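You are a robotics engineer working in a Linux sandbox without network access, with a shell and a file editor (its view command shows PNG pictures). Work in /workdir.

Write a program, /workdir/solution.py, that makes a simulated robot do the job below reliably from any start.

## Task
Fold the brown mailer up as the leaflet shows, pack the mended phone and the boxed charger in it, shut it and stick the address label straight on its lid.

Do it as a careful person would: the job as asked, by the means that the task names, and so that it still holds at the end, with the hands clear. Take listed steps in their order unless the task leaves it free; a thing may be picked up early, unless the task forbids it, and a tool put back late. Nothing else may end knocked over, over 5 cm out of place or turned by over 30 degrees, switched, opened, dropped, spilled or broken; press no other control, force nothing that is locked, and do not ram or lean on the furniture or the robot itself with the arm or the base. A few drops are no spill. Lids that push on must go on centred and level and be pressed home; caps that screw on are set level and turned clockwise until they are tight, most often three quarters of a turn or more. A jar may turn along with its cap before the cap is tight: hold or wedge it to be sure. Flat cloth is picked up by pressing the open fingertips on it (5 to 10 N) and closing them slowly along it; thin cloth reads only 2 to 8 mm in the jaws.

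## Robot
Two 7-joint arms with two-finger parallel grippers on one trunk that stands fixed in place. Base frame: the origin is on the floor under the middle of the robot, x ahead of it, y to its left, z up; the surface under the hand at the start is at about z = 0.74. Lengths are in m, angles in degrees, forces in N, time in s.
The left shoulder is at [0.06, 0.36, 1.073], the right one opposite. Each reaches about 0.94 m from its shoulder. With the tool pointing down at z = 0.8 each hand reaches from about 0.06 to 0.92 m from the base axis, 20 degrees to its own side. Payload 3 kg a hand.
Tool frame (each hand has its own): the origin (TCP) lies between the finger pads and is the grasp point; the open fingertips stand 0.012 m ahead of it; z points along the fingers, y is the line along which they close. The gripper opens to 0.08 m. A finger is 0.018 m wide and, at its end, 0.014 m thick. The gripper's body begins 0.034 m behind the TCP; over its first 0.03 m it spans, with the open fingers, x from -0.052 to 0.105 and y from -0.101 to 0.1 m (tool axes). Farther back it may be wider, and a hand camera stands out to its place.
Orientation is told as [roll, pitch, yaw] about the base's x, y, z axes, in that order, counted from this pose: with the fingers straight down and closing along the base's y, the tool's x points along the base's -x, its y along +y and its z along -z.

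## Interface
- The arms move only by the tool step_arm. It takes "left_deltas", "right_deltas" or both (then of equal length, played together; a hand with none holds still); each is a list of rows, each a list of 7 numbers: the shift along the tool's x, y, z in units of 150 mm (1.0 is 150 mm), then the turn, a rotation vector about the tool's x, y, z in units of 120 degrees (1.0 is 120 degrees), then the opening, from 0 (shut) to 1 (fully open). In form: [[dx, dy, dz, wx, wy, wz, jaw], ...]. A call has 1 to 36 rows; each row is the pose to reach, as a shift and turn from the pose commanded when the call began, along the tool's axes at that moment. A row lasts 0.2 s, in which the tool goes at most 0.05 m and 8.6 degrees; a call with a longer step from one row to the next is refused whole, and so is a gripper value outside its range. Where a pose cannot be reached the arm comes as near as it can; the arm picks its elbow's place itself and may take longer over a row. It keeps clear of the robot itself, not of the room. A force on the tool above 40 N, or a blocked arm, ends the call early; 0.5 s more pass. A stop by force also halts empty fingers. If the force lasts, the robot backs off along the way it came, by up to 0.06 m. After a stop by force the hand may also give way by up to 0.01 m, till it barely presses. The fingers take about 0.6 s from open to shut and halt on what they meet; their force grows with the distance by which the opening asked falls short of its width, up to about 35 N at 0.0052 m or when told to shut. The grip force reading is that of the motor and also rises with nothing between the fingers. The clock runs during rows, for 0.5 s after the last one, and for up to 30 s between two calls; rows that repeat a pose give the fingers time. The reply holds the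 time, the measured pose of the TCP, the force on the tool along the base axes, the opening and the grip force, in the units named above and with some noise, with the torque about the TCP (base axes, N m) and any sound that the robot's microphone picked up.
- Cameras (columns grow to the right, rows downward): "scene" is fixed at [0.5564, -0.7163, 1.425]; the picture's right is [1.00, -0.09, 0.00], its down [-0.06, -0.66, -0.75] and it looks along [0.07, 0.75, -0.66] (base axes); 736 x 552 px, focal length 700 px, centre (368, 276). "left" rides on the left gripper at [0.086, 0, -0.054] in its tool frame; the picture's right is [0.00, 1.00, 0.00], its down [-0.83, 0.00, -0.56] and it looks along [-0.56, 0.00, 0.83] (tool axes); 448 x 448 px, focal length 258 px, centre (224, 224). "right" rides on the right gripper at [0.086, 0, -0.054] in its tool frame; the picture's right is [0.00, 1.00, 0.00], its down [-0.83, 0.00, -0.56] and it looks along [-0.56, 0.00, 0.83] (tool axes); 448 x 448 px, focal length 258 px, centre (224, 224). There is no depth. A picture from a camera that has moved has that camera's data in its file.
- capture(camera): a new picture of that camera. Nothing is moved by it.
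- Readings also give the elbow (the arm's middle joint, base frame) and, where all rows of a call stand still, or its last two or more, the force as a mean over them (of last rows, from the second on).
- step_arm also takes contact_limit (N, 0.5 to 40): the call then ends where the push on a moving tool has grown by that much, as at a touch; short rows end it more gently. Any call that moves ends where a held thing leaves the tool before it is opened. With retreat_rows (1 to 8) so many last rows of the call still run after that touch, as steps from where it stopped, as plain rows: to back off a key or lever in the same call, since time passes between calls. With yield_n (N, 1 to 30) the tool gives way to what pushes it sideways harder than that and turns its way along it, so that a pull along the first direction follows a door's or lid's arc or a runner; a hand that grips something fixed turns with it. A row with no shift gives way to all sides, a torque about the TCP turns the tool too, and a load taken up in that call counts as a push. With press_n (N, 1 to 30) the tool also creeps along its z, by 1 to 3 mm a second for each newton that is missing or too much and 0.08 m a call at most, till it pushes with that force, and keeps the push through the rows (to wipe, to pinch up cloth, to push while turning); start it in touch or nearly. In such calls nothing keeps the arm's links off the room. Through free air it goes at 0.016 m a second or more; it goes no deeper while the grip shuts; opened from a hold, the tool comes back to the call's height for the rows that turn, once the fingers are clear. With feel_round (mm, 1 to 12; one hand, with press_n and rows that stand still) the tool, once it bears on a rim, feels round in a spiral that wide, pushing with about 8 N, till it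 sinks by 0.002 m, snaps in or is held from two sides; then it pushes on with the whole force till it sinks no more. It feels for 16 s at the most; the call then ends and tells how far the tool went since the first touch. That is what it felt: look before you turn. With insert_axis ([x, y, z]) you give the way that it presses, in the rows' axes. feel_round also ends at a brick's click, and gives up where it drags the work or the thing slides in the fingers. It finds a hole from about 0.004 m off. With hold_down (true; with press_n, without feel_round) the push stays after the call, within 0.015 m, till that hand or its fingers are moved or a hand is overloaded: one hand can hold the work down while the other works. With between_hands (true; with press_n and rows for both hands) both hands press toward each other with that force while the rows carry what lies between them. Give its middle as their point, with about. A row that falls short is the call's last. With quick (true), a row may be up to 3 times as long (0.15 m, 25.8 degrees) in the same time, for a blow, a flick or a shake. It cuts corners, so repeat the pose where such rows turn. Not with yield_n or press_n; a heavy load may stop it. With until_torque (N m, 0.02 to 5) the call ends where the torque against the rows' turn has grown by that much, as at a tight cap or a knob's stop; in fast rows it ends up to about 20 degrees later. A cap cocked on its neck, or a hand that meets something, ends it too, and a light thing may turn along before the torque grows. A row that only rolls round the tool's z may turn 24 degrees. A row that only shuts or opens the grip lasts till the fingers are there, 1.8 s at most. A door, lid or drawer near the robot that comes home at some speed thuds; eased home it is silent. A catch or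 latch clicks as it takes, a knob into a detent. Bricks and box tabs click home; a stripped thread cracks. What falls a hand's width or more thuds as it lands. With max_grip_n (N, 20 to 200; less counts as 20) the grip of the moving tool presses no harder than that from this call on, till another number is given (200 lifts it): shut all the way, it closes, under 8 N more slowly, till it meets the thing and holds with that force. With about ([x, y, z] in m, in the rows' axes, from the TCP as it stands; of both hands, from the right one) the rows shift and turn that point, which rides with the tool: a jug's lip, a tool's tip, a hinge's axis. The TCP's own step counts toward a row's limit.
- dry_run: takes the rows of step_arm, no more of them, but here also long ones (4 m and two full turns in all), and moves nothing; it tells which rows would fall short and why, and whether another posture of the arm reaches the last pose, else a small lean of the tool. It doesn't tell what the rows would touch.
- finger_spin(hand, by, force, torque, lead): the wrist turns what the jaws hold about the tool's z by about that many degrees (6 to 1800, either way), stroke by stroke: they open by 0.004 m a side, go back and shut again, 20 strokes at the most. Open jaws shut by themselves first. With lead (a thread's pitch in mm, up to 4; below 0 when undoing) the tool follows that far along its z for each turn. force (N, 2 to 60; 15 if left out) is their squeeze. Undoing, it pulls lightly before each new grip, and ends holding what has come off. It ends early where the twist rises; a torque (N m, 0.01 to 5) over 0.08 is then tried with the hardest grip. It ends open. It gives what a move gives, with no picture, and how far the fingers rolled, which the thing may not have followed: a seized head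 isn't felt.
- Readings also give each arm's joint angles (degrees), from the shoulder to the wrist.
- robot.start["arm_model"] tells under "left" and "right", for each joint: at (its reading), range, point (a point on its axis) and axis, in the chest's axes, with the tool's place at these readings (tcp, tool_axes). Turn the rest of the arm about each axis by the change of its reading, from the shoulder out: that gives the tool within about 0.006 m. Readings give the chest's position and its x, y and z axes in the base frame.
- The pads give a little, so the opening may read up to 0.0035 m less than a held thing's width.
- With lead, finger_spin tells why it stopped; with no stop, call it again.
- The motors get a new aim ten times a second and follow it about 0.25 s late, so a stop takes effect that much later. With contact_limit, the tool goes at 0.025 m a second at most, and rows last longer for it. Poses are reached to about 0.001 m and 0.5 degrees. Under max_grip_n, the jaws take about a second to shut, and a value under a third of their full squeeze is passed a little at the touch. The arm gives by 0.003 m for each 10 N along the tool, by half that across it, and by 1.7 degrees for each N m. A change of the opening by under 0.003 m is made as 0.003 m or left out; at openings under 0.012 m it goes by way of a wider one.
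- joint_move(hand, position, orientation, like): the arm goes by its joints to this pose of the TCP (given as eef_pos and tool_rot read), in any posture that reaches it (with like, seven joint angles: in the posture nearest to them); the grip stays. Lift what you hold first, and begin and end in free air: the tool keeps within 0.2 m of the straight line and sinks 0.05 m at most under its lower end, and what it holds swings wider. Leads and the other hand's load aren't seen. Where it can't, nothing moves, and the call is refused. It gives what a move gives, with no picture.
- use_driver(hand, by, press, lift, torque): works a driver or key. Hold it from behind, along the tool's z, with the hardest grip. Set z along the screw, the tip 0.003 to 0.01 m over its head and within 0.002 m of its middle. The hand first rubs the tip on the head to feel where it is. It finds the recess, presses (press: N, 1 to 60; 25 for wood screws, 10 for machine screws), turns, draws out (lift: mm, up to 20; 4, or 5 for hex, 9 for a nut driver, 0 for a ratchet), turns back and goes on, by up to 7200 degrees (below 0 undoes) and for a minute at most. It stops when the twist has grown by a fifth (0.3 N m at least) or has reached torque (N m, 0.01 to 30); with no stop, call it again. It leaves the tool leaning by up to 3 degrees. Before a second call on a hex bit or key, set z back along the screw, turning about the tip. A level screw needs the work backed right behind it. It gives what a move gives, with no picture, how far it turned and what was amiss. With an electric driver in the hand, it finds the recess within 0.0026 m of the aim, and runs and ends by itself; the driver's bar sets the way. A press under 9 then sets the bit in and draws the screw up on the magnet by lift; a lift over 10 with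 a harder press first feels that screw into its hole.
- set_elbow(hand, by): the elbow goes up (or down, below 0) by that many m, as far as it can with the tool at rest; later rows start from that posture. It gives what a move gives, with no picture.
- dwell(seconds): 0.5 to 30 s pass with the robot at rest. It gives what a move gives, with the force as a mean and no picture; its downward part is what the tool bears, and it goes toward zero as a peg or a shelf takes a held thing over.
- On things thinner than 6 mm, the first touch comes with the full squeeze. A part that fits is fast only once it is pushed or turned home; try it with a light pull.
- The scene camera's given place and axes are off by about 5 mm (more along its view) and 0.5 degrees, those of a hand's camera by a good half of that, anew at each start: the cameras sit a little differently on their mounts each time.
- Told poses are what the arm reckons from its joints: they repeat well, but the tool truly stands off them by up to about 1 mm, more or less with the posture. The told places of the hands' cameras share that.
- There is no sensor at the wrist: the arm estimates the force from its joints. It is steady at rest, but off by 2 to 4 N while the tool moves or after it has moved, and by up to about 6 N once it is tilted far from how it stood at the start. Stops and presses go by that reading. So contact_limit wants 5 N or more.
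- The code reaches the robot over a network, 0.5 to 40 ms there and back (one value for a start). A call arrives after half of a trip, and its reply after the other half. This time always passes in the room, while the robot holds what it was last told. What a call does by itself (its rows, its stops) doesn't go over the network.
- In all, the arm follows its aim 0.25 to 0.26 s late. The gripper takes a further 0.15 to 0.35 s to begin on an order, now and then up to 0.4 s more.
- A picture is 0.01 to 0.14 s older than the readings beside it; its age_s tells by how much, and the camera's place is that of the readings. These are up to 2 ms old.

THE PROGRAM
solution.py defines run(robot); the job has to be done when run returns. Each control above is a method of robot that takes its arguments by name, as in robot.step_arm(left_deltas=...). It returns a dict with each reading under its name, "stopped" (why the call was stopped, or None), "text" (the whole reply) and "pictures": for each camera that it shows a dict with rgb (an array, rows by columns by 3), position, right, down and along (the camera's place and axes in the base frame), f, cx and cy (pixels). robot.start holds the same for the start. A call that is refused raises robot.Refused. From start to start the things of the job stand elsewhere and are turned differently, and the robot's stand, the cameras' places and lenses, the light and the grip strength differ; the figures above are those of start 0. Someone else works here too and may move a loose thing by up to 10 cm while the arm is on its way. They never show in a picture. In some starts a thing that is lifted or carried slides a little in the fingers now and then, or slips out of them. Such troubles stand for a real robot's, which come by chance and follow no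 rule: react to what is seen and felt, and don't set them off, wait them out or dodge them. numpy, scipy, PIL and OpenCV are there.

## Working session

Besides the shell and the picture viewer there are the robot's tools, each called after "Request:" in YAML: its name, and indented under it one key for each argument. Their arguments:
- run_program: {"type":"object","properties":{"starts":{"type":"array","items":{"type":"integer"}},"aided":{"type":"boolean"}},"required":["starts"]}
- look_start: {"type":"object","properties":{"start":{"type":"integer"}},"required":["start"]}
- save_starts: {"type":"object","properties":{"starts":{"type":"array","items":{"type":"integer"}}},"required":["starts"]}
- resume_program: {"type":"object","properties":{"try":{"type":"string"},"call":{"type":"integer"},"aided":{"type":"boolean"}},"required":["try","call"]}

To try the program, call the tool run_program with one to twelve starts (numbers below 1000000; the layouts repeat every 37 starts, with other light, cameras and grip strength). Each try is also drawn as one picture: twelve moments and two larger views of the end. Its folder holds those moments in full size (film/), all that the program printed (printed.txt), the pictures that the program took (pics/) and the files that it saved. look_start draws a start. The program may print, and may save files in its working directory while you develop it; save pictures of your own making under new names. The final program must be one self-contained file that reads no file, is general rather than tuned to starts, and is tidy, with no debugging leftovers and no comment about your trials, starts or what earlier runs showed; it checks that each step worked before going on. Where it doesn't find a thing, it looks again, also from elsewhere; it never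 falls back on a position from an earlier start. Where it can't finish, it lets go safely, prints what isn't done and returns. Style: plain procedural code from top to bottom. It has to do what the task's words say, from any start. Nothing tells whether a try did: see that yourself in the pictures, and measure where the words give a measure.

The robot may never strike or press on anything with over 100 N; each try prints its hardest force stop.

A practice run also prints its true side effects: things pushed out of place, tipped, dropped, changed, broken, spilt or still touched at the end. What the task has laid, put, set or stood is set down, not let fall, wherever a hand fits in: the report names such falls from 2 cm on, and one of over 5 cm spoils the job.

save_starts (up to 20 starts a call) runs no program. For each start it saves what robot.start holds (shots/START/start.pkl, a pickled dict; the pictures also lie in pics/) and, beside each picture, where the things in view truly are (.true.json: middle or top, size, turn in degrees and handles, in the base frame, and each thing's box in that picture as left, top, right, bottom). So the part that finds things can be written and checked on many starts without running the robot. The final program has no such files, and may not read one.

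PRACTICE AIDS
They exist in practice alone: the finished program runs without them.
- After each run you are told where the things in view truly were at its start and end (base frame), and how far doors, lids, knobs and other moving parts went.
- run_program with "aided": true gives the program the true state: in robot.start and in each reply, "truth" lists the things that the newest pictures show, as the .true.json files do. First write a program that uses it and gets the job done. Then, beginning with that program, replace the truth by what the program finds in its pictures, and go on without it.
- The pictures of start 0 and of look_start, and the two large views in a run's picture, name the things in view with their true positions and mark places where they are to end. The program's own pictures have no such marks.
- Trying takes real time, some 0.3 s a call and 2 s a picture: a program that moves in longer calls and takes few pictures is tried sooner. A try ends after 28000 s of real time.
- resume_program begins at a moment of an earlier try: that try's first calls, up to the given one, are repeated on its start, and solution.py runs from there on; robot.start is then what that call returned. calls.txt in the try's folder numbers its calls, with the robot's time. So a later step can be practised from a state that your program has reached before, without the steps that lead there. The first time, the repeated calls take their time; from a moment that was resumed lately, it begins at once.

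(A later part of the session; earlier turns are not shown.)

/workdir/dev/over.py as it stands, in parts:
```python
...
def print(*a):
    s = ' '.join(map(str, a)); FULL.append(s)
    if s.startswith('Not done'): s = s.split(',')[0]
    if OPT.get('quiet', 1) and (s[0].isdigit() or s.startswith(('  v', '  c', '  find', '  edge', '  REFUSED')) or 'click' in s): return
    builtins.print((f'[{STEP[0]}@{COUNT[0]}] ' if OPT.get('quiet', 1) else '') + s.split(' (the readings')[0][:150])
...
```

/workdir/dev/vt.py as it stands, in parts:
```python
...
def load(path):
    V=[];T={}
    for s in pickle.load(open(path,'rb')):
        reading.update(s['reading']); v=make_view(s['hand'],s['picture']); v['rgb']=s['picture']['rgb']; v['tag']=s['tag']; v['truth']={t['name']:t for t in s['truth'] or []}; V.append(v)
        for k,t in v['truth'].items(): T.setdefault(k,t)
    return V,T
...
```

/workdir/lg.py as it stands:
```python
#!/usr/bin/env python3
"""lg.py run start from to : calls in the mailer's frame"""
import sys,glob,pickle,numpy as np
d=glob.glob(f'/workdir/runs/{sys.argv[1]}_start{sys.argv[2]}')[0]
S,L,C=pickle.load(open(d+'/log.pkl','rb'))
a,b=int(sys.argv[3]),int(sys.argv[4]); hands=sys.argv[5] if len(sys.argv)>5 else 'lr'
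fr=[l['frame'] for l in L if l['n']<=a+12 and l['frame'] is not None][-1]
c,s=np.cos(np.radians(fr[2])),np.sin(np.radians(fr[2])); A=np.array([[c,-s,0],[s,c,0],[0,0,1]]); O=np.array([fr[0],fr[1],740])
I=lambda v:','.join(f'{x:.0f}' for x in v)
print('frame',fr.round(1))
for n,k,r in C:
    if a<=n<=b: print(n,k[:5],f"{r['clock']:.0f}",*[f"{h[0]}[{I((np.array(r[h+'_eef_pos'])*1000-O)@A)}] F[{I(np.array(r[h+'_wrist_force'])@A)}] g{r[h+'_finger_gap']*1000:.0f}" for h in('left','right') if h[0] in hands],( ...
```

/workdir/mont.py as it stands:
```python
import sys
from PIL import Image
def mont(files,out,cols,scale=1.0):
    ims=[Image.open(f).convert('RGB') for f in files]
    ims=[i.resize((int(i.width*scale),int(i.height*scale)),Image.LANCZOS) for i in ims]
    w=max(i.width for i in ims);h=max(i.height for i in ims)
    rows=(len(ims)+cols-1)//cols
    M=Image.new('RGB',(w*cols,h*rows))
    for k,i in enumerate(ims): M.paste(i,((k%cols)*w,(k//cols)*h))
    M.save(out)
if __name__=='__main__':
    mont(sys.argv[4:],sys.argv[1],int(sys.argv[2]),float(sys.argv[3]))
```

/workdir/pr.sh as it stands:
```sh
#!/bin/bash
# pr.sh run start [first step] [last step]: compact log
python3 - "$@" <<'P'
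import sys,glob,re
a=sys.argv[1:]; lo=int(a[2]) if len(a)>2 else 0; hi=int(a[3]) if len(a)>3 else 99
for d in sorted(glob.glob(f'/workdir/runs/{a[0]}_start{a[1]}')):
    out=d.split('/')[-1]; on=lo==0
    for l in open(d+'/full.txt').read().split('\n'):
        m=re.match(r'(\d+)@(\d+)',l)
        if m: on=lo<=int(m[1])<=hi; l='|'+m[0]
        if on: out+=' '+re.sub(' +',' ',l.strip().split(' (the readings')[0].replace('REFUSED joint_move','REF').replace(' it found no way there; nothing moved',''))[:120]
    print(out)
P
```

Request:
run_program:
  starts: [43,44,48,56,62,68]
  aided: true

```text
start 43: the program ran to its end; ended at 1333 s after 721 calls; force stops 1, the hardest at 40 N; side effects: none; picture: runs/076_start43/film.png
truly, at the start (base frame, m): brown mailer middle [0.663, -0.154, 0.741], turned -21.0 degrees; mended phone middle [0.591, 0.156, 0.748], turned -174.0 degrees; brown mailer inside top [0.664, -0.151, 0.743], turned -21.0 degrees; boxed charger middle [0.694, 0.2, 0.749], turned 155.0 degrees; address label middle [0.57, -0.37, 0.815], turned -98.0 degrees; label feeder middle [0.615, -0.376, 0.777], turned -98.0 degrees; display module middle [0.56, 0.32, 0.754], turned 90.0 degrees; brown mailer front wall middle [0.634, -0.229, 0.741], turned to 0.0 degrees (shut 90.0, open 0.0); brown mailer left front ear middle [0.532, -0.188, 0.741], turned to -0.0 degrees (shut 90.0, open 0.0); brown mailer left lid wing middle [0.627, 0.031, 0.741], turned to 0.0 degrees (shut 90.0, open 0.0); earpiece middle [0.635, 0.32, 0.754], turned -90.0 degrees; brown mailer right front ear middle [0.736, -0.268, 0.741], turned to -0.0 degrees (shut 90.0, open 0.0); brown mailer left back ear middle [0.589, -0.041, 0.741], turned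 to 0.0 degrees (shut 90.0, open 0.0); keypad middle [0.715, 0.32, 0.756], turned -90.0 degrees; parts rest middle [0.66, 0.365, 0.746], turned -90.0 degrees; brown mailer tuck flap middle [0.748, 0.064, 0.741], turned to -0.0 degrees (shut 90.0, open 0.0)
truly, at the end (base frame, m): address label middle [0.51, -0.412, 0.74], turned 121.0 degrees; label feeder middle [0.615, -0.376, 0.777], turned -98.0 degrees; earpiece middle [0.635, 0.32, 0.754], turned -90.0 degrees; keypad middle [0.715, 0.32, 0.756], turned -90.0 degrees; main board middle [0.58, 0.415, 0.754], turned -90.0 degrees; parts rest middle [0.66, 0.365, 0.746], turned -90.0 degrees; front shell middle [0.735, 0.412, 0.75], turned -90.0 degrees; display module middle [0.56, 0.32, 0.754], turned 90.0 degrees; brown mailer right wall top middle [0.595, -0.1, 0.8], turned to 86.6 degrees (shut 90.0, open 0.0); brown mailer left wall top middle [0.643, 0.069, 0.8], turned to 85.3 degrees (shut 90.0, open 0.0); brown mailer right outer wall middle [0.594, -0.103, 0.771], turned to 89.5 degrees (shut 90.0, open 0.0); brown mailer right lid wing middle [0.598, -0.09, 0.779], turned to 95.0 degrees (shut 90.0, open 0.0); brown mailer right inner wall middle [0.596, -0.096, 0.772], turned to 92.7 degrees (shut 90.0, open 0.0)
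truly, parts that move: brown mailer front wall turns from 90 (shut) to 0 (open) degrees: 0 at the start, 0 to 163 on the way, 89.2 at the end; brown mailer left front ear turns from 90 (shut) to 0 (open) degrees: -0 at the start, -78.4 to 172 on the way, 89.5 at the end; brown mailer left lid wing turns from 90 (shut) to 0 (open) degrees: 0 at the start, 0 to 172 on the way, 95.9 at the end; brown mailer right front ear turns from 90 (shut) to 0 (open) degrees: -0 at the start, -78.4 to 172 on the way, 89.4 at the end; brown mailer left back ear turns from 90 (shut) to 0 (open) degrees: 0 at the start, 0 to 172 on the way, 89.5 at the end; brown mailer tuck flap turns from 90 (shut) to 0 (open) degrees: -0 at the start, -3.2 to 125.3 on the way, 91.2 at the end; brown mailer left outer wall turns from 90 (shut) to 0 (open) degrees: -0 at the start, -0.1 to 90.5 on the way, 89.5 at the end; brown mailer left wall top turns from 90 (shut) to 0 (open) degrees: -0 at the start, -0 to 88.8 on the way, 85.3 at the end
[6@153]   STOP@153 l tcp[-42,123,18] F[2,-1,2] q[-1,71,39,69,-20,47,-77]
[6@153]   STOP@153 r tcp[29,-23,39] F[2,-0,7] q[-24,64,61,109,-71,57,-2]
[6@156] Could not fold the front wall: stopped in row 10 (left hand): the force on the tool passed its limit at 40 N
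[6@158]   @158 right hand out of reach, approached as far as the arm can: row 1 (row 1: the arm would meet the other arm; short by 0.004 m and 0.0 degrees)
[23@601]   NOT FOUND label [ 510. -412.  121.] 0.61
[23@610]   NOT FOUND label [ 510. -412.  121.] 0.67
[23@614]   NOT FOUND label [ 510. -412.  121.] 0.63
[23@618]   NOT FOUND label [ 510. -412.  121.] 0.61
[23@618] Could not stick the label on: the label is nowhere to be seen
[23@626]   NOT FOUND label [ 510. -412.  121.] 0.61
[23@635]   NOT FOUND label [ 510. -412.  121.] 0.67
[23@639]   NOT FOUND label [ 510. -412.  121.] 0.63
[23@643]   NOT FOUND label [ 510. -412.  121.] 0.61
[23@643] Could not stick the label on: the label is nowhere to be seen
[23@651]   NOT FOUND label [ 510. -412.  121.] 0.61
[23@660]   NOT FOUND label [ 510. -412.  121.] 0.66
[23@664]   NOT FOUND label [ 510. -412.  121.] 0.63
[23@668]   NOT FOUND label [ 510. -412.  121.] 0.61
[23@668] Could not stick the label on: the label is nowhere to be seen
[23@676]   NOT FOUND label [ 510. -412.  121.] 0.61
[23@685]   NOT FOUND label [ 510. -412.  121.] 0.67
[23@689]   NOT FOUND label [ 510. -412.  121.] 0.63
[23@693]   NOT FOUND label [ 510. -412.  121.] 0.61
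[23@693] Could not stick the label on: the label is nowhere to be seen
[23@701]   NOT FOUND label [ 510. -412.  121.] 0.61
[23@710]   NOT FOUND label [ 510. -412.  121.] 0.67
[23@714]   NOT FOUND label [ 510. -412.  121.] 0.63
[23@718]   NOT FOUND label [ 510. -412.  121.] 0.61
[23@718] Could not stick the label on: the label is nowhere to be seen
[23@719]    T rwto=87 lwto=85 rowa=90 rwi=95 riwa=93
[23@721] Not done: stick the label on
[23@721] real 1411 s

start 44: the program ran to its end; ended at 1211 s after 658 calls; force stops 1, the hardest at 40 N; side effects: none; picture: runs/076_start44/film.png
truly, at the start (base frame, m): brown mailer middle [0.705, 0.112, 0.741], turned 114.0 degrees; mended phone middle [0.573, 0.376, 0.748], turned 95.0 degrees; brown mailer inside top [0.701, 0.111, 0.743], turned 114.0 degrees; boxed charger middle [0.523, 0.278, 0.749], turned 163.0 degrees; address label middle [0.763, -0.244, 0.815], turned -61.0 degrees; display module middle [0.56, 0.47, 0.754], turned 90.0 degrees; earpiece middle [0.635, 0.47, 0.754], turned -90.0 degrees; brown mailer right inner wall middle [0.63, 0.28, 0.741], turned to 0.0 degrees (shut 90.0, open 0.0); brown mailer tuck flap middle [0.49, 0.017, 0.741], turned to -0.0 degrees (shut 90.0, open 0.0); keypad middle [0.715, 0.47, 0.756], turned -90.0 degrees; parts rest middle [0.66, 0.515, 0.746], turned -90.0 degrees; brown mailer right wall top middle [0.643, 0.252, 0.741], turned to 0.0 degrees (shut 90.0, open 0.0); main board middle [0.58, 0.565, 0.754], turned -90.0 degrees; brown mailer left lid wing middle [0.6, -0.044, 0.741], turned to 0.0 degrees (shut 90.0, open 0.0); brown mailer lid middle [0.559, 0.048, 0.741], turned to -0.0 degrees (shut 90.0, open 0.0); brown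 mailer right outer wall middle [0.656, 0.222, 0.741], turned to -0.0 degrees (shut 90.0, open 0.0)
truly, at the end (base frame, m): address label middle [0.632, 0.071, 0.799], turned -91.0 degrees; brown mailer left wall top middle [0.635, 0.18, 0.8], turned to 85.6 degrees (shut 90.0, open 0.0); brown mailer right wall top middle [0.633, 0.004, 0.8], turned to 85.1 degrees (shut 90.0, open 0.0); brown mailer left lid wing middle [0.636, 0.169, 0.776], turned to 96.1 degrees (shut 90.0, open 0.0); brown mailer right lid wing middle [0.634, 0.015, 0.776], turned to 95.8 degrees (shut 90.0, open 0.0); brown mailer left outer wall middle [0.635, 0.183, 0.771], turned to 89.5 degrees (shut 90.0, open 0.0); brown mailer left inner wall middle [0.635, 0.176, 0.772], turned to 93.7 degrees (shut 90.0, open 0.0); brown mailer right outer wall middle [0.633, 0.001, 0.771], turned to 89.5 degrees (shut 90.0, open 0.0); brown mailer right inner wall middle [0.633, 0.008, 0.772], turned to 94.2 degrees (shut 90.0, open 0.0); brown mailer lid middle [0.634, 0.092, 0.797], turned to 91.5 degrees (shut 90.0, open 0.0); brown mailer front wall middle [0.582, 0.093, 0.77], turned to 89.3 degrees (shut 90.0, open 0.0); brown mailer tuck flap middle [0.585, 0.093, 0.769], turned to 88.1 degrees (shut 90.0, open 0.0); brown mailer back wall middle [0.685, 0.091, 0.771], turned to 91.2 degrees (shut 90.0, open 0.0); label feeder middle [0.803, -0.222, 0.777], turned -61.0 degrees; display module middle [0.56, 0.47, 0.754], turned 90.0 degrees; keypad middle [0.715, 0.47, 0.756], turned -90.0 degrees
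truly, parts that move: brown mailer right inner wall turns from 90 (shut) to 0 (open) degrees: 0 at the start, 0 to 154.6 on the way, 94.2 at the end; brown mailer tuck flap turns from 90 (shut) to 0 (open) degrees: -0 at the start, -1.7 to 125.6 on the way, 88.1 at the end; brown mailer right wall top turns from 90 (shut) to 0 (open) degrees: 0 at the start, 0 to 89.5 on the way, 85.1 at the end; brown mailer left lid wing turns from 90 (shut) to 0 (open) degrees: 0 at the start, 0 to 172 on the way, 96.1 at the end; brown mailer lid turns from 90 (shut) to 0 (open) degrees: -0 at the start, -103.3 to 91.5 on the way, 91.5 at the end; brown mailer right outer wall turns from 90 (shut) to 0 (open) degrees: -0 at the start, -0.3 to 90.5 on the way, 89.5 at the end; brown mailer right back ear turns from 90 (shut) to 0 (open) degrees: 0 at the start, 0 to 172 on the way, 89.4 at the end; brown mailer right front ear turns from 90 (shut) to 0 (open) degrees: -0 at the start, -78.5 to 172 on the way, 89.5 at the end
[6@153]   STOP@153 l tcp[-42,124,18] F[0,1,2] q[-27,69,50,91,-41,38,-57]
[6@153]   STOP@153 r tcp[28,-20,40] F[-2,-1,7] q[-10,69,60,94,-69,61,-17]
[6@156] Could not fold the front wall: stopped in row 12 (left hand): the force on the tool passed its limit at 40 N
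[24@658] The mailer is folded, packed, shut and labelled.
[24@658] real 1282 s

start 48: the program ran to its end; ended at 1222 s after 636 calls; force stops 0; side effects: none; picture: runs/076_start48/film.png
truly, at the start (base frame, m): brown mailer middle [0.641, -0.198, 0.741], turned -113.0 degrees; mended phone middle [0.615, 0.157, 0.748], turned 120.0 degrees; brown mailer inside top [0.644, -0.199, 0.743], turned -113.0 degrees; boxed charger middle [0.805, 0.063, 0.749], turned -88.0 degrees; address label middle [0.761, -0.457, 0.815], turned -76.0 degrees; brown mailer right inner wall middle [0.568, -0.367, 0.741], turned to -0.0 degrees (shut 90.0, open 0.0); brown mailer right wall top middle [0.581, -0.338, 0.741], turned to -0.0 degrees (shut 90.0, open 0.0); brown mailer right outer wall middle [0.593, -0.308, 0.741], turned to -0.0 degrees (shut 90.0, open 0.0); brown mailer right front ear middle [0.525, -0.268, 0.741], turned to -0.0 degrees (shut 90.0, open 0.0); brown mailer right back ear middle [0.67, -0.33, 0.741], turned to 0.0 degrees (shut 90.0, open 0.0); brown mailer left front ear middle [0.611, -0.065, 0.741], turned to -0.0 degrees (shut 90.0, open 0.0); display module middle [0.61, 0.27, 0.754], turned 90.0 degrees; brown mailer front wall middle [0.567, -0.166, 0.741], turned to 0.0 degrees (shut 90.0, open 0.0); brown mailer right lid wing middle [0.748, -0.353, 0.741], turned to 0.0 degrees (shut 90.0, open 0.0); brown mailer back wall middle [0.715, -0.229, 0.741], turned to -0.0 degrees (shut 90.0, open 0.0); brown mailer left inner wall middle [0.713, -0.029, 0.741], turned to -0.0 degrees (shut 90.0, open 0.0)
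truly, at the end (base frame, m): address label middle [0.668, -0.052, 0.799], turned -95.0 degrees; brown mailer left wall top middle [0.678, 0.06, 0.8], turned to 85.3 degrees (shut 90.0, open 0.0); brown mailer right wall top middle [0.662, -0.115, 0.8], turned to 85.0 degrees (shut 90.0, open 0.0); brown mailer left lid wing middle [0.678, 0.049, 0.776], turned to 96.3 degrees (shut 90.0, open 0.0); brown mailer right lid wing middle [0.664, -0.105, 0.776], turned to 95.5 degrees (shut 90.0, open 0.0); brown mailer left outer wall middle [0.678, 0.063, 0.771], turned to 89.5 degrees (shut 90.0, open 0.0); brown mailer left inner wall middle [0.677, 0.056, 0.772], turned to 94.0 degrees (shut 90.0, open 0.0); brown mailer right outer wall middle [0.662, -0.118, 0.771], turned to 89.5 degrees (shut 90.0, open 0.0); brown mailer right inner wall middle [0.662, -0.111, 0.772], turned to 94.2 degrees (shut 90.0, open 0.0); brown mailer lid middle [0.67, -0.028, 0.797], turned to 91.5 degrees (shut 90.0, open 0.0); brown mailer front wall middle [0.618, -0.023, 0.77], turned to 89.3 degrees (shut 90.0, open 0.0); brown mailer tuck flap middle [0.621, -0.023, 0.769], turned to 88.1 degrees (shut 90.0, open 0.0); brown mailer back wall middle [0.72, -0.032, 0.771], turned to 91.2 degrees (shut 90.0, open 0.0); earpiece middle [0.685, 0.27, 0.754], turned -90.0 degrees; display module middle [0.61, 0.27, 0.754], turned 90.0 degrees; keypad middle [0.765, 0.27, 0.756], turned -90.0 degrees
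truly, parts that move: brown mailer right inner wall turns from 90 (shut) to 0 (open) degrees: -0 at the start, -0 to 154.6 on the way, 94.2 at the end; brown mailer right wall top turns from 90 (shut) to 0 (open) degrees: -0 at the start, -0 to 89.5 on the way, 85 at the end; brown mailer right outer wall turns from 90 (shut) to 0 (open) degrees: -0 at the start, -0.3 to 90.5 on the way, 89.5 at the end; brown mailer right front ear turns from 90 (shut) to 0 (open) degrees: -0 at the start, -77.9 to 172 on the way, 89.4 at the end; brown mailer right back ear turns from 90 (shut) to 0 (open) degrees: 0 at the start, 0 to 172 on the way, 89.5 at the end; brown mailer left front ear turns from 90 (shut) to 0 (open) degrees: -0 at the start, -77.9 to 172 on the way, 89.4 at the end; brown mailer front wall turns from 90 (shut) to 0 (open) degrees: 0 at the start, 0 to 162.9 on the way, 89.3 at the end; brown mailer right lid wing turns from 90 (shut) to 0 (open) degrees: 0 at the start, -3.2 to 172 on the way, 95.5 at the end
[0@20]   NOT FOUND charger [805.  63. -88.] 0.32
[24@636] The mailer is folded, packed, shut and labelled.
[24@636] real 1301 s

start 56: the program ran to its end; ended at 1287 s after 702 calls; force stops 1, the hardest at 40 N; side effects: none; picture: runs/076_start56/film.png
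truly, at the start (base frame, m): brown mailer middle [0.419, -0.113, 0.741], turned -98.0 degrees; mended phone middle [0.437, 0.142, 0.748], turned -76.0 degrees; brown mailer inside top [0.423, -0.114, 0.743], turned -98.0 degrees; boxed charger middle [0.646, 0.107, 0.749], turned 30.0 degrees; address label middle [0.384, -0.476, 0.815], turned -97.0 degrees; brown mailer right inner wall middle [0.394, -0.296, 0.741], turned to -0.0 degrees (shut 90.0, open 0.0); label feeder middle [0.429, -0.482, 0.777], turned -97.0 degrees; brown mailer right wall top middle [0.398, -0.264, 0.741], turned to -0.0 degrees (shut 90.0, open 0.0); brown mailer right outer wall middle [0.402, -0.232, 0.741], turned to -0.0 degrees (shut 90.0, open 0.0); brown mailer right back ear middle [0.482, -0.233, 0.741], turned to 0.0 degrees (shut 90.0, open 0.0); keypad middle [0.565, 0.27, 0.756], turned -90.0 degrees; brown mailer right front ear middle [0.325, -0.212, 0.741], turned to -0.0 degrees (shut 90.0, open 0.0); brown mailer right lid wing middle [0.563, -0.235, 0.741], turned to 0.0 degrees (shut 90.0, open 0.0); brown mailer left lid wing middle [0.59, -0.035, 0.741], turned to 0.0 degrees (shut 90.0, open 0.0); brown mailer left back ear middle [0.512, -0.015, 0.741], turned to 0.0 degrees (shut 90.0, open 0.0); brown mailer left inner wall middle [0.443, 0.069, 0.741], turned to 0.0 degrees (shut 90.0, open 0.0)
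truly, at the end (base frame, m): address label middle [0.506, -0.14, 0.799], turned -85.0 degrees; brown mailer right wall top middle [0.515, -0.205, 0.8], turned to 84.3 degrees (shut 90.0, open 0.0); brown mailer left wall top middle [0.496, -0.03, 0.8], turned to 85.3 degrees (shut 90.0, open 0.0); brown mailer right lid wing middle [0.515, -0.194, 0.776], turned to 95.5 degrees (shut 90.0, open 0.0); brown mailer left lid wing middle [0.498, -0.04, 0.776], turned to 96.2 degrees (shut 90.0, open 0.0); brown mailer left outer wall middle [0.496, -0.027, 0.771], turned to 89.5 degrees (shut 90.0, open 0.0); brown mailer right inner wall middle [0.514, -0.201, 0.772], turned to 95.0 degrees (shut 90.0, open 0.0); brown mailer right outer wall middle [0.515, -0.208, 0.771], turned to 89.5 degrees (shut 90.0, open 0.0); brown mailer left inner wall middle [0.496, -0.034, 0.772], turned to 93.9 degrees (shut 90.0, open 0.0); brown mailer lid middle [0.506, -0.117, 0.797], turned to 91.5 degrees (shut 90.0, open 0.0); brown mailer front wall middle [0.454, -0.123, 0.77], turned to 89.3 degrees (shut 90.0, open 0.0); brown mailer tuck flap middle [0.457, -0.122, 0.769], turned to 88.1 degrees (shut 90.0, open 0.0); brown mailer back wall middle [0.556, -0.112, 0.771], turned to 91.2 degrees (shut 90.0, open 0.0); label feeder middle [0.429, -0.482, 0.777], turned -97.0 degrees; earpiece middle [0.485, 0.27, 0.754], turned -90.0 degrees; keypad middle [0.565, 0.27, 0.756], turned -90.0 degrees
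truly, parts that move: brown mailer right inner wall turns from 90 (shut) to 0 (open) degrees: -0 at the start, -0 to 155 on the way, 95 at the end; brown mailer right wall top turns from 90 (shut) to 0 (open) degrees: -0 at the start, -0 to 89.1 on the way, 84.3 at the end; brown mailer right outer wall turns from 90 (shut) to 0 (open) degrees: -0 at the start, -0.3 to 90.6 on the way, 89.5 at the end; brown mailer right back ear turns from 90 (shut) to 0 (open) degrees: 0 at the start, 0 to 172 on the way, 89.5 at the end; brown mailer right front ear turns from 90 (shut) to 0 (open) degrees: -0 at the start, -78.8 to 172 on the way, 89.4 at the end; brown mailer right lid wing turns from 90 (shut) to 0 (open) degrees: 0 at the start, -3.2 to 172 on the way, 95.5 at the end; brown mailer left lid wing turns from 90 (shut) to 0 (open) degrees: 0 at the start, 0 to 172 on the way, 96.2 at the end; brown mailer left back ear turns from 90 (shut) to 0 (open) degrees: 0 at the start, 0 to 172 on the way, 89.5 at the end
[5@118]   STOP@118 l tcp[-34,55,18] F[-0,1,2] q[-21,81,64,105,-87,40,-1]
[5@118]   STOP@118 r tcp[30,-131,12] F[2,-1,-3] q[-50,51,62,151,-92,44,-6]
[5@121] Could not lift the front wall: stopped in row 12 (right hand): the force on the tool passed its limit at 40 N
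[23@591]   @591 right hand out of reach, approached as far as the arm can: row 23 (row 23: joint 5, 6 at its end (1 is at the shoulder); short by 0.007 m and 5
[23@591] Could not stick the label on: a pose is out of reach
[23@592]   @592 right hand out of reach, approached as far as the arm can: row 2 (row 2: joint 5, 6 at its end (1 is at the shoulder); short by 0.005 m and 0.0
[23@593]   @593 right hand out of reach, approached as far as the arm can: row 3 (row 3: joint 5, 6 at its end (1 is at the shoulder); short by 0.024 m and 2.0
[23@595]   @595 right hand out of reach, approached as far as the arm can: row 2 (row 2: joint 5, 6 at its end (1 is at the shoulder); short by 0.01 m and 0.0 
[23@597]   @597 right hand out of reach, approached as far as the arm can: row 2 (row 2: joint 5, 6 at its end (1 is at the shoulder); short by 0.01 m and 0.0 
[23@599]   @599 right hand out of reach, approached as far as the arm can: row 8 (row 8: the arm would meet the robot's body; short by 0.001 m and 3.0 degrees)
[23@608]   NOT FOUND label [ 494. -252. -122.] 0.13
[23@626]   @626 right hand out of reach, approached as far as the arm can: row 18 (row 18: joint 5 at its end (1 is at the shoulder); short by 0.003 m and 0.0 
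[23@626] Could not stick the label on: a pose is out of reach
[23@640]   NOT FOUND label [ 492. -256. -122.] 0.13
[24@702] The mailer is folded, packed, shut and labelled.
[24@702] real 1401 s

start 62: the program ran to its end; ended at 1233 s after 678 calls; force stops 1, the hardest at 40 N; side effects: none; picture: runs/076_start62/film.png
truly, at the start (base frame, m): brown mailer middle [0.455, -0.011, 0.741], turned -70.0 degrees; mended phone middle [0.656, 0.228, 0.748], turned -121.0 degrees; brown mailer inside top [0.458, -0.01, 0.743], turned -70.0 degrees; boxed charger middle [0.521, 0.293, 0.749], turned 55.0 degrees; address label middle [0.446, -0.3, 0.815], turned -103.0 degrees; brown mailer left back ear middle [0.492, 0.119, 0.741], turned to 0.0 degrees (shut 90.0, open 0.0); brown mailer left inner wall middle [0.393, 0.162, 0.741], turned to -0.0 degrees (shut 90.0, open 0.0); brown mailer left lid wing middle [0.571, 0.137, 0.741], turned to 0.0 degrees (shut 90.0, open 0.0); brown mailer left wall top middle [0.403, 0.132, 0.741], turned to -0.0 degrees (shut 90.0, open 0.0); brown mailer left outer wall middle [0.414, 0.102, 0.741], turned to -0.0 degrees (shut 90.0, open 0.0); brown mailer back wall middle [0.531, 0.016, 0.741], turned to -0.0 degrees (shut 90.0, open 0.0); brown mailer lid middle [0.605, 0.043, 0.741], turned to -0.0 degrees (shut 90.0, open 0.0); brown mailer left front ear middle [0.343, 0.066, 0.741], turned to -0.0 degrees (shut 90.0, open 0.0); brown mailer right back ear middle [0.566, -0.088, 0.741], turned to 0.0 degrees (shut 90.0, open 0.0); brown mailer right inner wall middle [0.517, -0.184, 0.741], turned to -0.0 degrees (shut 90.0, open 0.0); display module middle [0.46, 0.42, 0.754], turned 90.0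 degrees
truly, at the end (base frame, m): address label middle [0.478, -0.21, 0.74], turned -114.0 degrees; brown mailer lid middle [0.542, 0.112, 0.799], turned to 88.9 degrees (shut 90.0, open 0.0); brown mailer right wall top middle [0.542, 0.024, 0.8], turned to 85.8 degrees (shut 90.0, open 0.0); brown mailer tuck flap middle [0.492, 0.111, 0.774], turned to 90.7 degrees (shut 90.0, open 0.0); brown mailer front wall middle [0.489, 0.111, 0.77], turned to 89.2 degrees (shut 90.0, open 0.0); brown mailer right inner wall middle [0.542, 0.028, 0.772], turned to 93.4 degrees (shut 90.0, open 0.0); brown mailer back wall middle [0.592, 0.112, 0.771], turned to 91.1 degrees (shut 90.0, open 0.0); brown mailer left wall top middle [0.54, 0.2, 0.8], turned to 86.9 degrees (shut 90.0, open 0.0); brown mailer left lid wing middle [0.541, 0.189, 0.778], turned to 96.1 degrees (shut 90.0, open 0.0); brown mailer left inner wall middle [0.54, 0.196, 0.772], turned to 92.4 degrees (shut 90.0, open 0.0); brown mailer left outer wall middle [0.54, 0.203, 0.771], turned to 89.5 degrees (shut 90.0, open 0.0); earpiece middle [0.535, 0.42, 0.754], turned -90.0 degrees; display module middle [0.46, 0.42, 0.754], turned 90.0 degrees; keypad middle [0.615, 0.42, 0.756], turned -90.0 degrees; parts rest middle [0.56, 0.465, 0.746], turned -90.0 degrees; main board middle [0.48, 0.515, 0.754], turned -90.0 degrees
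truly, parts that move: brown mailer left back ear turns from 90 (shut) to 0 (open) degrees: 0 at the start, 0 to 172 on the way, 89.4 at the end; brown mailer left inner wall turns from 90 (shut) to 0 (open) degrees: -0 at the start, -0.1 to 154.7 on the way, 92.4 at the end; brown mailer left lid wing turns from 90 (shut) to 0 (open) degrees: 0 at the start, 0 to 172 on the way, 96.1 at the end; brown mailer left wall top turns from 90 (shut) to 0 (open) degrees: -0 at the start, -0 to 89.6 on the way, 86.9 at the end; brown mailer left outer wall turns from 90 (shut) to 0 (open) degrees: -0 at the start, -0.2 to 90.5 on the way, 89.5 at the end; brown mailer back wall turns from 90 (shut) to 0 (open) degrees: -0 at the start, -0.1 to 92.8 on the way, 91.1 at the end; brown mailer lid turns from 90 (shut) to 0 (open) degrees: -0 at the start, -104.3 to 88.9 on the way, 88.9 at the end; brown mailer left front ear turns from 90 (shut) to 0 (open) degrees: -0 at the start, -78.3 to 172 on the way, 89.6 at the end
[23@580]   STOP@580 l tcp[-142,-11,292] F[-0,-1,-2] q[-85,47,106,133,-47,68,-11]
[23@580]   STOP@580 r tcp[404,-123,93] F[1,-1,-0] q[-54,6,59,158,-132,20,56]
[23@583] Could not stick the label on: stopped in row 1 (right hand): the force on the tool passed its limit at 40 N
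[23@592]   @592 right hand out of reach, approached as far as the arm can: row 4 (row 4: joint 6, 7 at its end (1 is at the shoulder); short by 0.014 m and 4.0
[23@592] Could not stick the label on: a pose is out of reach
[23@593]   @593 right hand out of reach, approached as far as the arm can: row 6 (row 6: joint 6, 7 at its end (1 is at the shoulder); short by 0.005 m and 1.0
[23@596]   @596 right hand out of reach, approached as far as the arm can: row 8 (row 8: the arm would meet the robot's body; short by 0.004 m and 8.0 degrees)
[23@598]   @598 right hand out of reach, approached as far as the arm can: row 9 (row 9: joint 6, 7 at its end (1 is at the shoulder); short by 0.011 m and 6.0
[23@598] Could not stick the label on: a pose is out of reach
[23@599]   @599 right hand out of reach, approached as far as the arm can: row 4 (row 4: joint 6, 7 at its end (1 is at the shoulder); short by 0.005 m and 1.0
[23@613]   NOT FOUND label [ 530.  -27. -122.] 0.18
[23@625] Could not stick the label on: the label is not in the fingers
[23@638]   NOT FOUND label [ 478. -210. -114.] 0.2
[23@650] Could not stick the label on: the label is not in the fingers
[23@663]   NOT FOUND label [ 478. -210. -114.] 0.19
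[23@675] Could not stick the label on: the label is not in the fingers
[23@676]    T li=89 rwto=86 tu=91 fwa=89 riwa=93 bwa=91 rowa=90 lwto=87 lwi=96 lowa=90
[23@678] Not done: stick the label on
[23@678] real 1226 s

start 68: the program ran to its end; ended at 1191 s after 633 calls; force stops 0; side effects: none; picture: runs/076_start68/film.png
truly, at the start (base frame, m): brown mailer middle [0.613, -0.119, 0.741], turned -64.0 degrees; mended phone middle [0.519, 0.198, 0.748], turned -125.0 degrees; brown mailer inside top [0.617, -0.117, 0.743], turned -64.0 degrees; boxed charger middle [0.7, 0.159, 0.749], turned 51.0 degrees; address label middle [0.693, -0.425, 0.815], turned -95.0 degrees; display module middle [0.51, 0.32, 0.754], turned 90.0 degrees; brown mailer left inner wall middle [0.532, 0.046, 0.741], turned to -0.0 degrees (shut 90.0, open 0.0); earpiece middle [0.585, 0.32, 0.754], turned -90.0 degrees; brown mailer right front ear middle [0.591, -0.253, 0.741], turned to -0.0 degrees (shut 90.0, open 0.0); brown mailer front wall middle [0.541, -0.154, 0.741], turned to 0.0 degrees (shut 90.0, open 0.0); brown mailer left wall top middle [0.546, 0.018, 0.741], turned to -0.0 degrees (shut 90.0, open 0.0); brown mailer left outer wall middle [0.56, -0.011, 0.741], turned to -0.0 degrees (shut 90.0, open 0.0); keypad middle [0.665, 0.32, 0.756], turned -90.0 degrees; brown mailer left back ear middle [0.636, 0.015, 0.741], turned to 0.0 degrees (shut 90.0, open 0.0); parts rest middle [0.61, 0.365, 0.746], turned -90.0 degrees; brown mailer right outer wall middle [0.666, -0.227, 0.741], turned to -0.0 degrees (shut 90.0, open 0.0)
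truly, at the end (base frame, m): address label middle [0.572, -0.039, 0.799], turned -91.0 degrees; brown mailer right wall top middle [0.572, -0.103, 0.8], turned to 84.8 degrees (shut 90.0, open 0.0); brown mailer left wall top middle [0.577, 0.072, 0.8], turned to 86.4 degrees (shut 90.0, open 0.0); brown mailer right lid wing middle [0.573, -0.093, 0.776], turned to 96.0 degrees (shut 90.0, open 0.0); brown mailer left lid wing middle [0.578, 0.061, 0.776], turned to 96.1 degrees (shut 90.0, open 0.0); brown mailer right outer wall middle [0.572, -0.107, 0.771], turned to 89.5 degrees (shut 90.0, open 0.0); brown mailer right inner wall middle [0.572, -0.1, 0.772], turned to 94.4 degrees (shut 90.0, open 0.0); brown mailer left outer wall middle [0.577, 0.075, 0.771], turned to 89.5 degrees (shut 90.0, open 0.0); brown mailer left inner wall middle [0.577, 0.068, 0.772], turned to 92.9 degrees (shut 90.0, open 0.0); brown mailer lid middle [0.575, -0.016, 0.797], turned to 91.5 degrees (shut 90.0, open 0.0); brown mailer front wall middle [0.523, -0.014, 0.77], turned to 89.3 degrees (shut 90.0, open 0.0); brown mailer tuck flap middle [0.526, -0.014, 0.769], turned to 88.1 degrees (shut 90.0, open 0.0); brown mailer back wall middle [0.625, -0.017, 0.771], turned to 91.2 degrees (shut 90.0, open 0.0); earpiece middle [0.585, 0.32, 0.754], turned -90.0 degrees; display module middle [0.51, 0.32, 0.754], turned 90.0 degrees; keypad middle [0.665, 0.32, 0.756], turned -90.0 degrees
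truly, parts that move: brown mailer left inner wall turns from 90 (shut) to 0 (open) degrees: -0 at the start, -0.1 to 154.5 on the way, 92.9 at the end; brown mailer right front ear turns from 90 (shut) to 0 (open) degrees: -0 at the start, -77.6 to 172 on the way, 89.4 at the end; brown mailer front wall turns from 90 (shut) to 0 (open) degrees: 0 at the start, 0 to 162.9 on the way, 89.3 at the end; brown mailer left wall top turns from 90 (shut) to 0 (open) degrees: -0 at the start, -0 to 89.7 on the way, 86.4 at the end; brown mailer left outer wall turns from 90 (shut) to 0 (open) degrees: -0 at the start, -0.2 to 90.6 on the way, 89.5 at the end; brown mailer left back ear turns from 90 (shut) to 0 (open) degrees: 0 at the start, 0 to 172 on the way, 89.5 at the end; brown mailer right outer wall turns from 90 (shut) to 0 (open) degrees: -0 at the start, -0.2 to 90.5 on the way, 89.5 at the end; brown mailer left front ear turns from 90 (shut) to 0 (open) degrees: -0 at the start, -77.6 to 172 on the way, 89.5 at the end
[24@633] The mailer is folded, packed, shut and labelled.
[24@633] real 1198 s
```

```bash
cd /workdir && cat > dev/t_thing.py <<'E'
import sys,glob,pickle,numpy as np
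d=glob.glob(f'/workdir/runs/{sys.argv[1]}_start{sys.argv[2]}')[0]
S,L,C=pickle.load(open(d+'/log.pkl','rb'))
last=None;ln=0
for l in L:
    for t in l['truth'] or []:
        if t['name']==sys.argv[3]:
            p=np.r_[np.array(t['centre'])*1000,t['yaw']]
            if last is None or abs(p-last).max()>1.5: print('prev',ln,'step',l['step'],'call',l['n'],p.round(0))
            last=p;ln=l['n']
print({k:v[0] for k,v in S.items()})
E
python3 dev/t_thing.py 076 43 'address label'; python3 dev/t_thing.py 076 43 'boxed charger'; python3 dev/t_thing.py 076 62 'address label' | head -8;  python3 dev/t_thing.py 076 56 'address label' | head -8
```

```text
prev 0 step 0 call 3 [ 570. -370.  815.  -98.]
prev 156 step 10 call 281 [ 510. -412.  740.  121.]
{0: 0, 1: 20, 2: 60, 3: 85, 4: 98, 5: 123, 6: 144, 7: 184, 8: 204, 9: 224, 10: 254, 11: 282, 12: 307, 13: 357, 14: 384, 15: 408, 16: 439, 17: 464, 18: 489, 19: 509, 20: 533, 21: 557, 22: 579, 23: 599}
prev 0 step 0 call 3 [694. 200. 749. 155.]
prev 37 step 1 call 51 [510. 229. 749. 140.]
prev 513 step 19 call 519 [ 663.  173.  780. -105.]
prev 519 step 19 call 528 [ 619.  -13.  752. -106.]
prev 584 step 22 call 598 [ 618.  -16.  752. -106.]
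{0: 0, 1: 20, 2: 60, 3: 85, 4: 98, 5: 123, 6: 144, 7: 184, 8: 204, 9: 224, 10: 254, 11: 282, 12: 307, 13: 357, 14: 384, 15: 408, 16: 439, 17: 464, 18: 489, 19: 509, 20: 533, 21: 557, 22: 579, 23: 599}
prev 0 step 0 call 3 [ 446. -300.  815. -103.]
prev 576 step 23 call 581 [ 449. -301.  826. -103.]
prev 583 step 23 call 606 [ 528.  -26.  999. -122.]
prev 607 step 23 call 610 [ 530.  -27.  997. -122.]
prev 613 step 23 call 615 [ 457. -265.  918.  -90.]
prev 615 step 23 call 625 [ 478. -210.  740. -114.]
{0: 0, 1: 20, 2: 60, 3: 85, 4: 98, 5: 123, 6: 144, 7: 161, 8: 181, 9: 201, 10: 231, 11: 259, 12: 284, 13: 333, 14: 360, 15: 384, 16: 416, 17: 441, 18: 466, 19: 486, 20: 510, 21: 534, 22: 554, 23: 574}
prev 0 step 0 call 3 [ 384. -476.  815.  -97.]
prev 586 step 23 call 601 [ 494. -252.  997. -122.]
prev 608 step 23 call 610 [ 394. -440.  919.  -90.]
prev 610 step 23 call 621 [ 495. -113.  878.   -3.]
prev 621 step 23 call 624 [ 515. -139.  846.  -84.]
prev 624 step 23 call 633 [ 491. -257.  998. -122.]
prev 640 step 23 call 642 [ 395. -444.  921.  -90.]
prev 642 step 23 call 655 [ 484. -115.  878.    7.]
```

```bash
cd /workdir && ls runs/076_start43/pics | grep png | awk -F_ '$1>=165 && $1<=300' | tr '\n' ' '; ls runs/076_start43/film; ./pr.sh 076 43 6 10; ./lg.py 076 43 144 160
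```

```text
171_left.png 172_right.png 178_right.png 184_scene.png 185_left.png 186_right.png 197_left.png 198_right.png 203_right.png 216_left.png 217_right.png 222_right.png 237_left.png 238_right.png 244_left.png 259_left.png 260_right.png 265_right.png 281_right.png 291_left.png 292_right.png 298_right.png 00_0s.png
01_58s.png
02_106s.png
03_161s.png
04_230s.png
05_308s.png
06_486s.png
07_670s.png
08_825s.png
09_967s.png
10_1198s.png
11_1333s.png
076_start43 |6@144 STOP@153 l tcp[-42,123,18] F[2,-1,2] q[-1,71,39,69,-20,47,-77] STOP@153 r tcp[29,-23,39] F[2,-0,7] q[-24,64,61,109,-71,57,-2] Could not fold the front wall: stopped in row 10 (left hand): the force on the tool passed its limit at 40 N @158 right hand out of reach, approached as far as the arm can: row 1 (row 1: the arm would meet the other arm; short by v ERR[ 1.2 -1.6 0.1] fwa=80 lfea=-8 rfea=-8 v fwa=95 lfea=-40 rfea=-40 |7@184 c ERR[ 1.4 -1. -0.3] fwa=84 v rfea=94 |8@204 c ERR[ 0.7 -2.3 -0.1] v lfea=94 |9@224 c ERR[ 1.4 -0.6 -0.5] bwa=44 |10@254 c bwa=49 v rwto=12 riwa=92
frame [596.8 -12.3 254.4]
145 joint 273 l[-40,119,160] F[2,-0,-0] g80 r[145,26,292] F[3,1,-0] g80 
146 step_ 276 l[-40,120,23] F[3,-1,1] g80 r[145,26,292] F[2,1,-2] g80 
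147 step_ 279 l[-40,120,18] F[3,-1,1] g80 r[145,26,292] F[2,-0,-1] g80 stopped in row 14 (left hand):
148 step_ 280 l[-40,120,17] F[3,-3,20] g80 r[145,26,292] F[2,-1,-1] g80 
150 joint 282 l[-40,120,17] F[2,-5,20] g80 r[30,-132,160] F[2,1,1] g80 
151 step_ 284 l[-40,120,17] F[2,-3,20] g80 r[31,-132,22] F[1,-1,-1] g0 
152 step_ 290 l[-41,121,17] F[3,0,18] g80 r[30,-29,47] F[5,-9,2] g0 
153 step_ 292 l[-42,123,18] F[2,-1,2] g80 r[29,-23,39] F[2,-0,7] g0 stopped in row 10 (left hand):
157 step_ 295 l[-41,123,18] F[2,-1,4] g80 r[29,-23,80] F[2,1,0] g0 
158 step_ 296 l[-41,123,18] F[3,-1,3] g80 r[29,-23,80] F[2,1,0] g0 
159 step_ 299 l[-41,123,62] F[2,-1,-1] g80 r[29,-23,81] F[2,2,1] g0 
160 step_ 301 l[-42,122,199] F[2,-1,-2] g80 r[29,-23,81] F[2,2,0] g0 
```

```bash
cd /workdir && cd runs/076_start43 && python3 ../../mont.py ../../view/a.png 4 0.65 pics/{184_scene,186_right,198_right,217_right,238_right,260_right,265_right,281_right}.png && cd ../.. && python3 - <<'E'
import pickle,numpy as np
S,L,C=pickle.load(open('runs/076_start43/log.pkl','rb'))
for l in L:
    if 150<l['n']<285: print(l['n'],l['cam'],[np.round(t['centre'],3).tolist() for t in l['truth'] or [] if t['name']=='address label'],end='; ')
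print()
for n,k,r in C:
    if 160<n<281: print(n,k[0],np.round(np.array(r['right_eef_pos'])*1000).astype(int).tolist(),np.round(r['right_tool_rot']).astype(int).tolist(),end=' | ') if k[0]=='j' or n in range(184,204) else None
E
```

```text
154 scene []; 155 left [[0.57, -0.37, 0.815]]; 156 right [[0.57, -0.37, 0.815]]; 166 left []; 167 right []; 172 right []; 183 left []; 184 right []; 189 right []; 203 left []; 204 right []; 209 left []; 223 left []; 224 right []; 229 right []; 244 right []; 253 left []; 254 right []; 259 right []; 281 left [[0.51, -0.412, 0.74]]; 282 right [[0.51, -0.412, 0.74]]; 
163 j [566, -34, 980] [0, 0, 75] | 164 j [583, -160, 1032] [0, -4, 58] | 168 j [583, -159, 1032] [0, -4, 58] | 173 j [470, -13, 899] [0, 0, 76] | 180 j [513, -25, 890] [0, 0, 76] | 181 j [592, -162, 1032] [0, -4, 58] | 185 j [592, -162, 1031] [0, -4, 58] | 186 s [592, -162, 1031] [0, -4, 58] | 187 s [592, -162, 1031] [0, -4, 58] | 188 s [592, -162, 1031] [0, -4, 58] | 190 j [488, -80, 900] [0, 0, 76] | 191 s [488, -80, 772] [0, 0, 77] | 192 s [546, -77, 779] [0, 0, 77] | 193 s [543, -60, 779] [-1, 1, 76] | 194 s [563, -63, 839] [0, 0, 77] | 195 s [563, -63, 838] [0, 0, 77] | 196 s [563, -63, 838] [0, 0, 77] | 197 s [563, -63, 838] [0, 0, 77] | 198 s [564, -63, 900] [0, 0, 77] | 199 j [564, -63, 900] [0, 0, 77] | 200 s [564, -63, 900] [0, 0, 77] | 201 j [595, -162, 1032] [0, -4, 58] | 202 s [595, -162, 1032] [0, -4, 58] | 205 j [540, -62, 900] [-6, -10, 77] | 210 j [539, -62, 789] [-6, -10, 77] | 219 j [539, -62, 892] [-6, -10, 77] | 221 j [596, -164, 1032] [0, -4, 58] | 225 j [596, -164, 1032] [0, -4, 58] | 230 j [677, -123, 900] [0, -18, 166] | 235 j [627, -111, 800] [0, 36, 166] | 242 j [597, -163, 1032] [0, -4, 58] | 251 j [596, -162, 1031] [0, -4, 58] | 252 j [594, -163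, 1032] [0, -4, 58] | 255 j [594, -163, 1032] [0, -4, 58] | 260 j [560, -240, 900] [0, 0, 76] | 277 j [583, -146, 888] [0, -21, 76] | 279 j [601, -164, 1031] [0, -4, 58] | 
```

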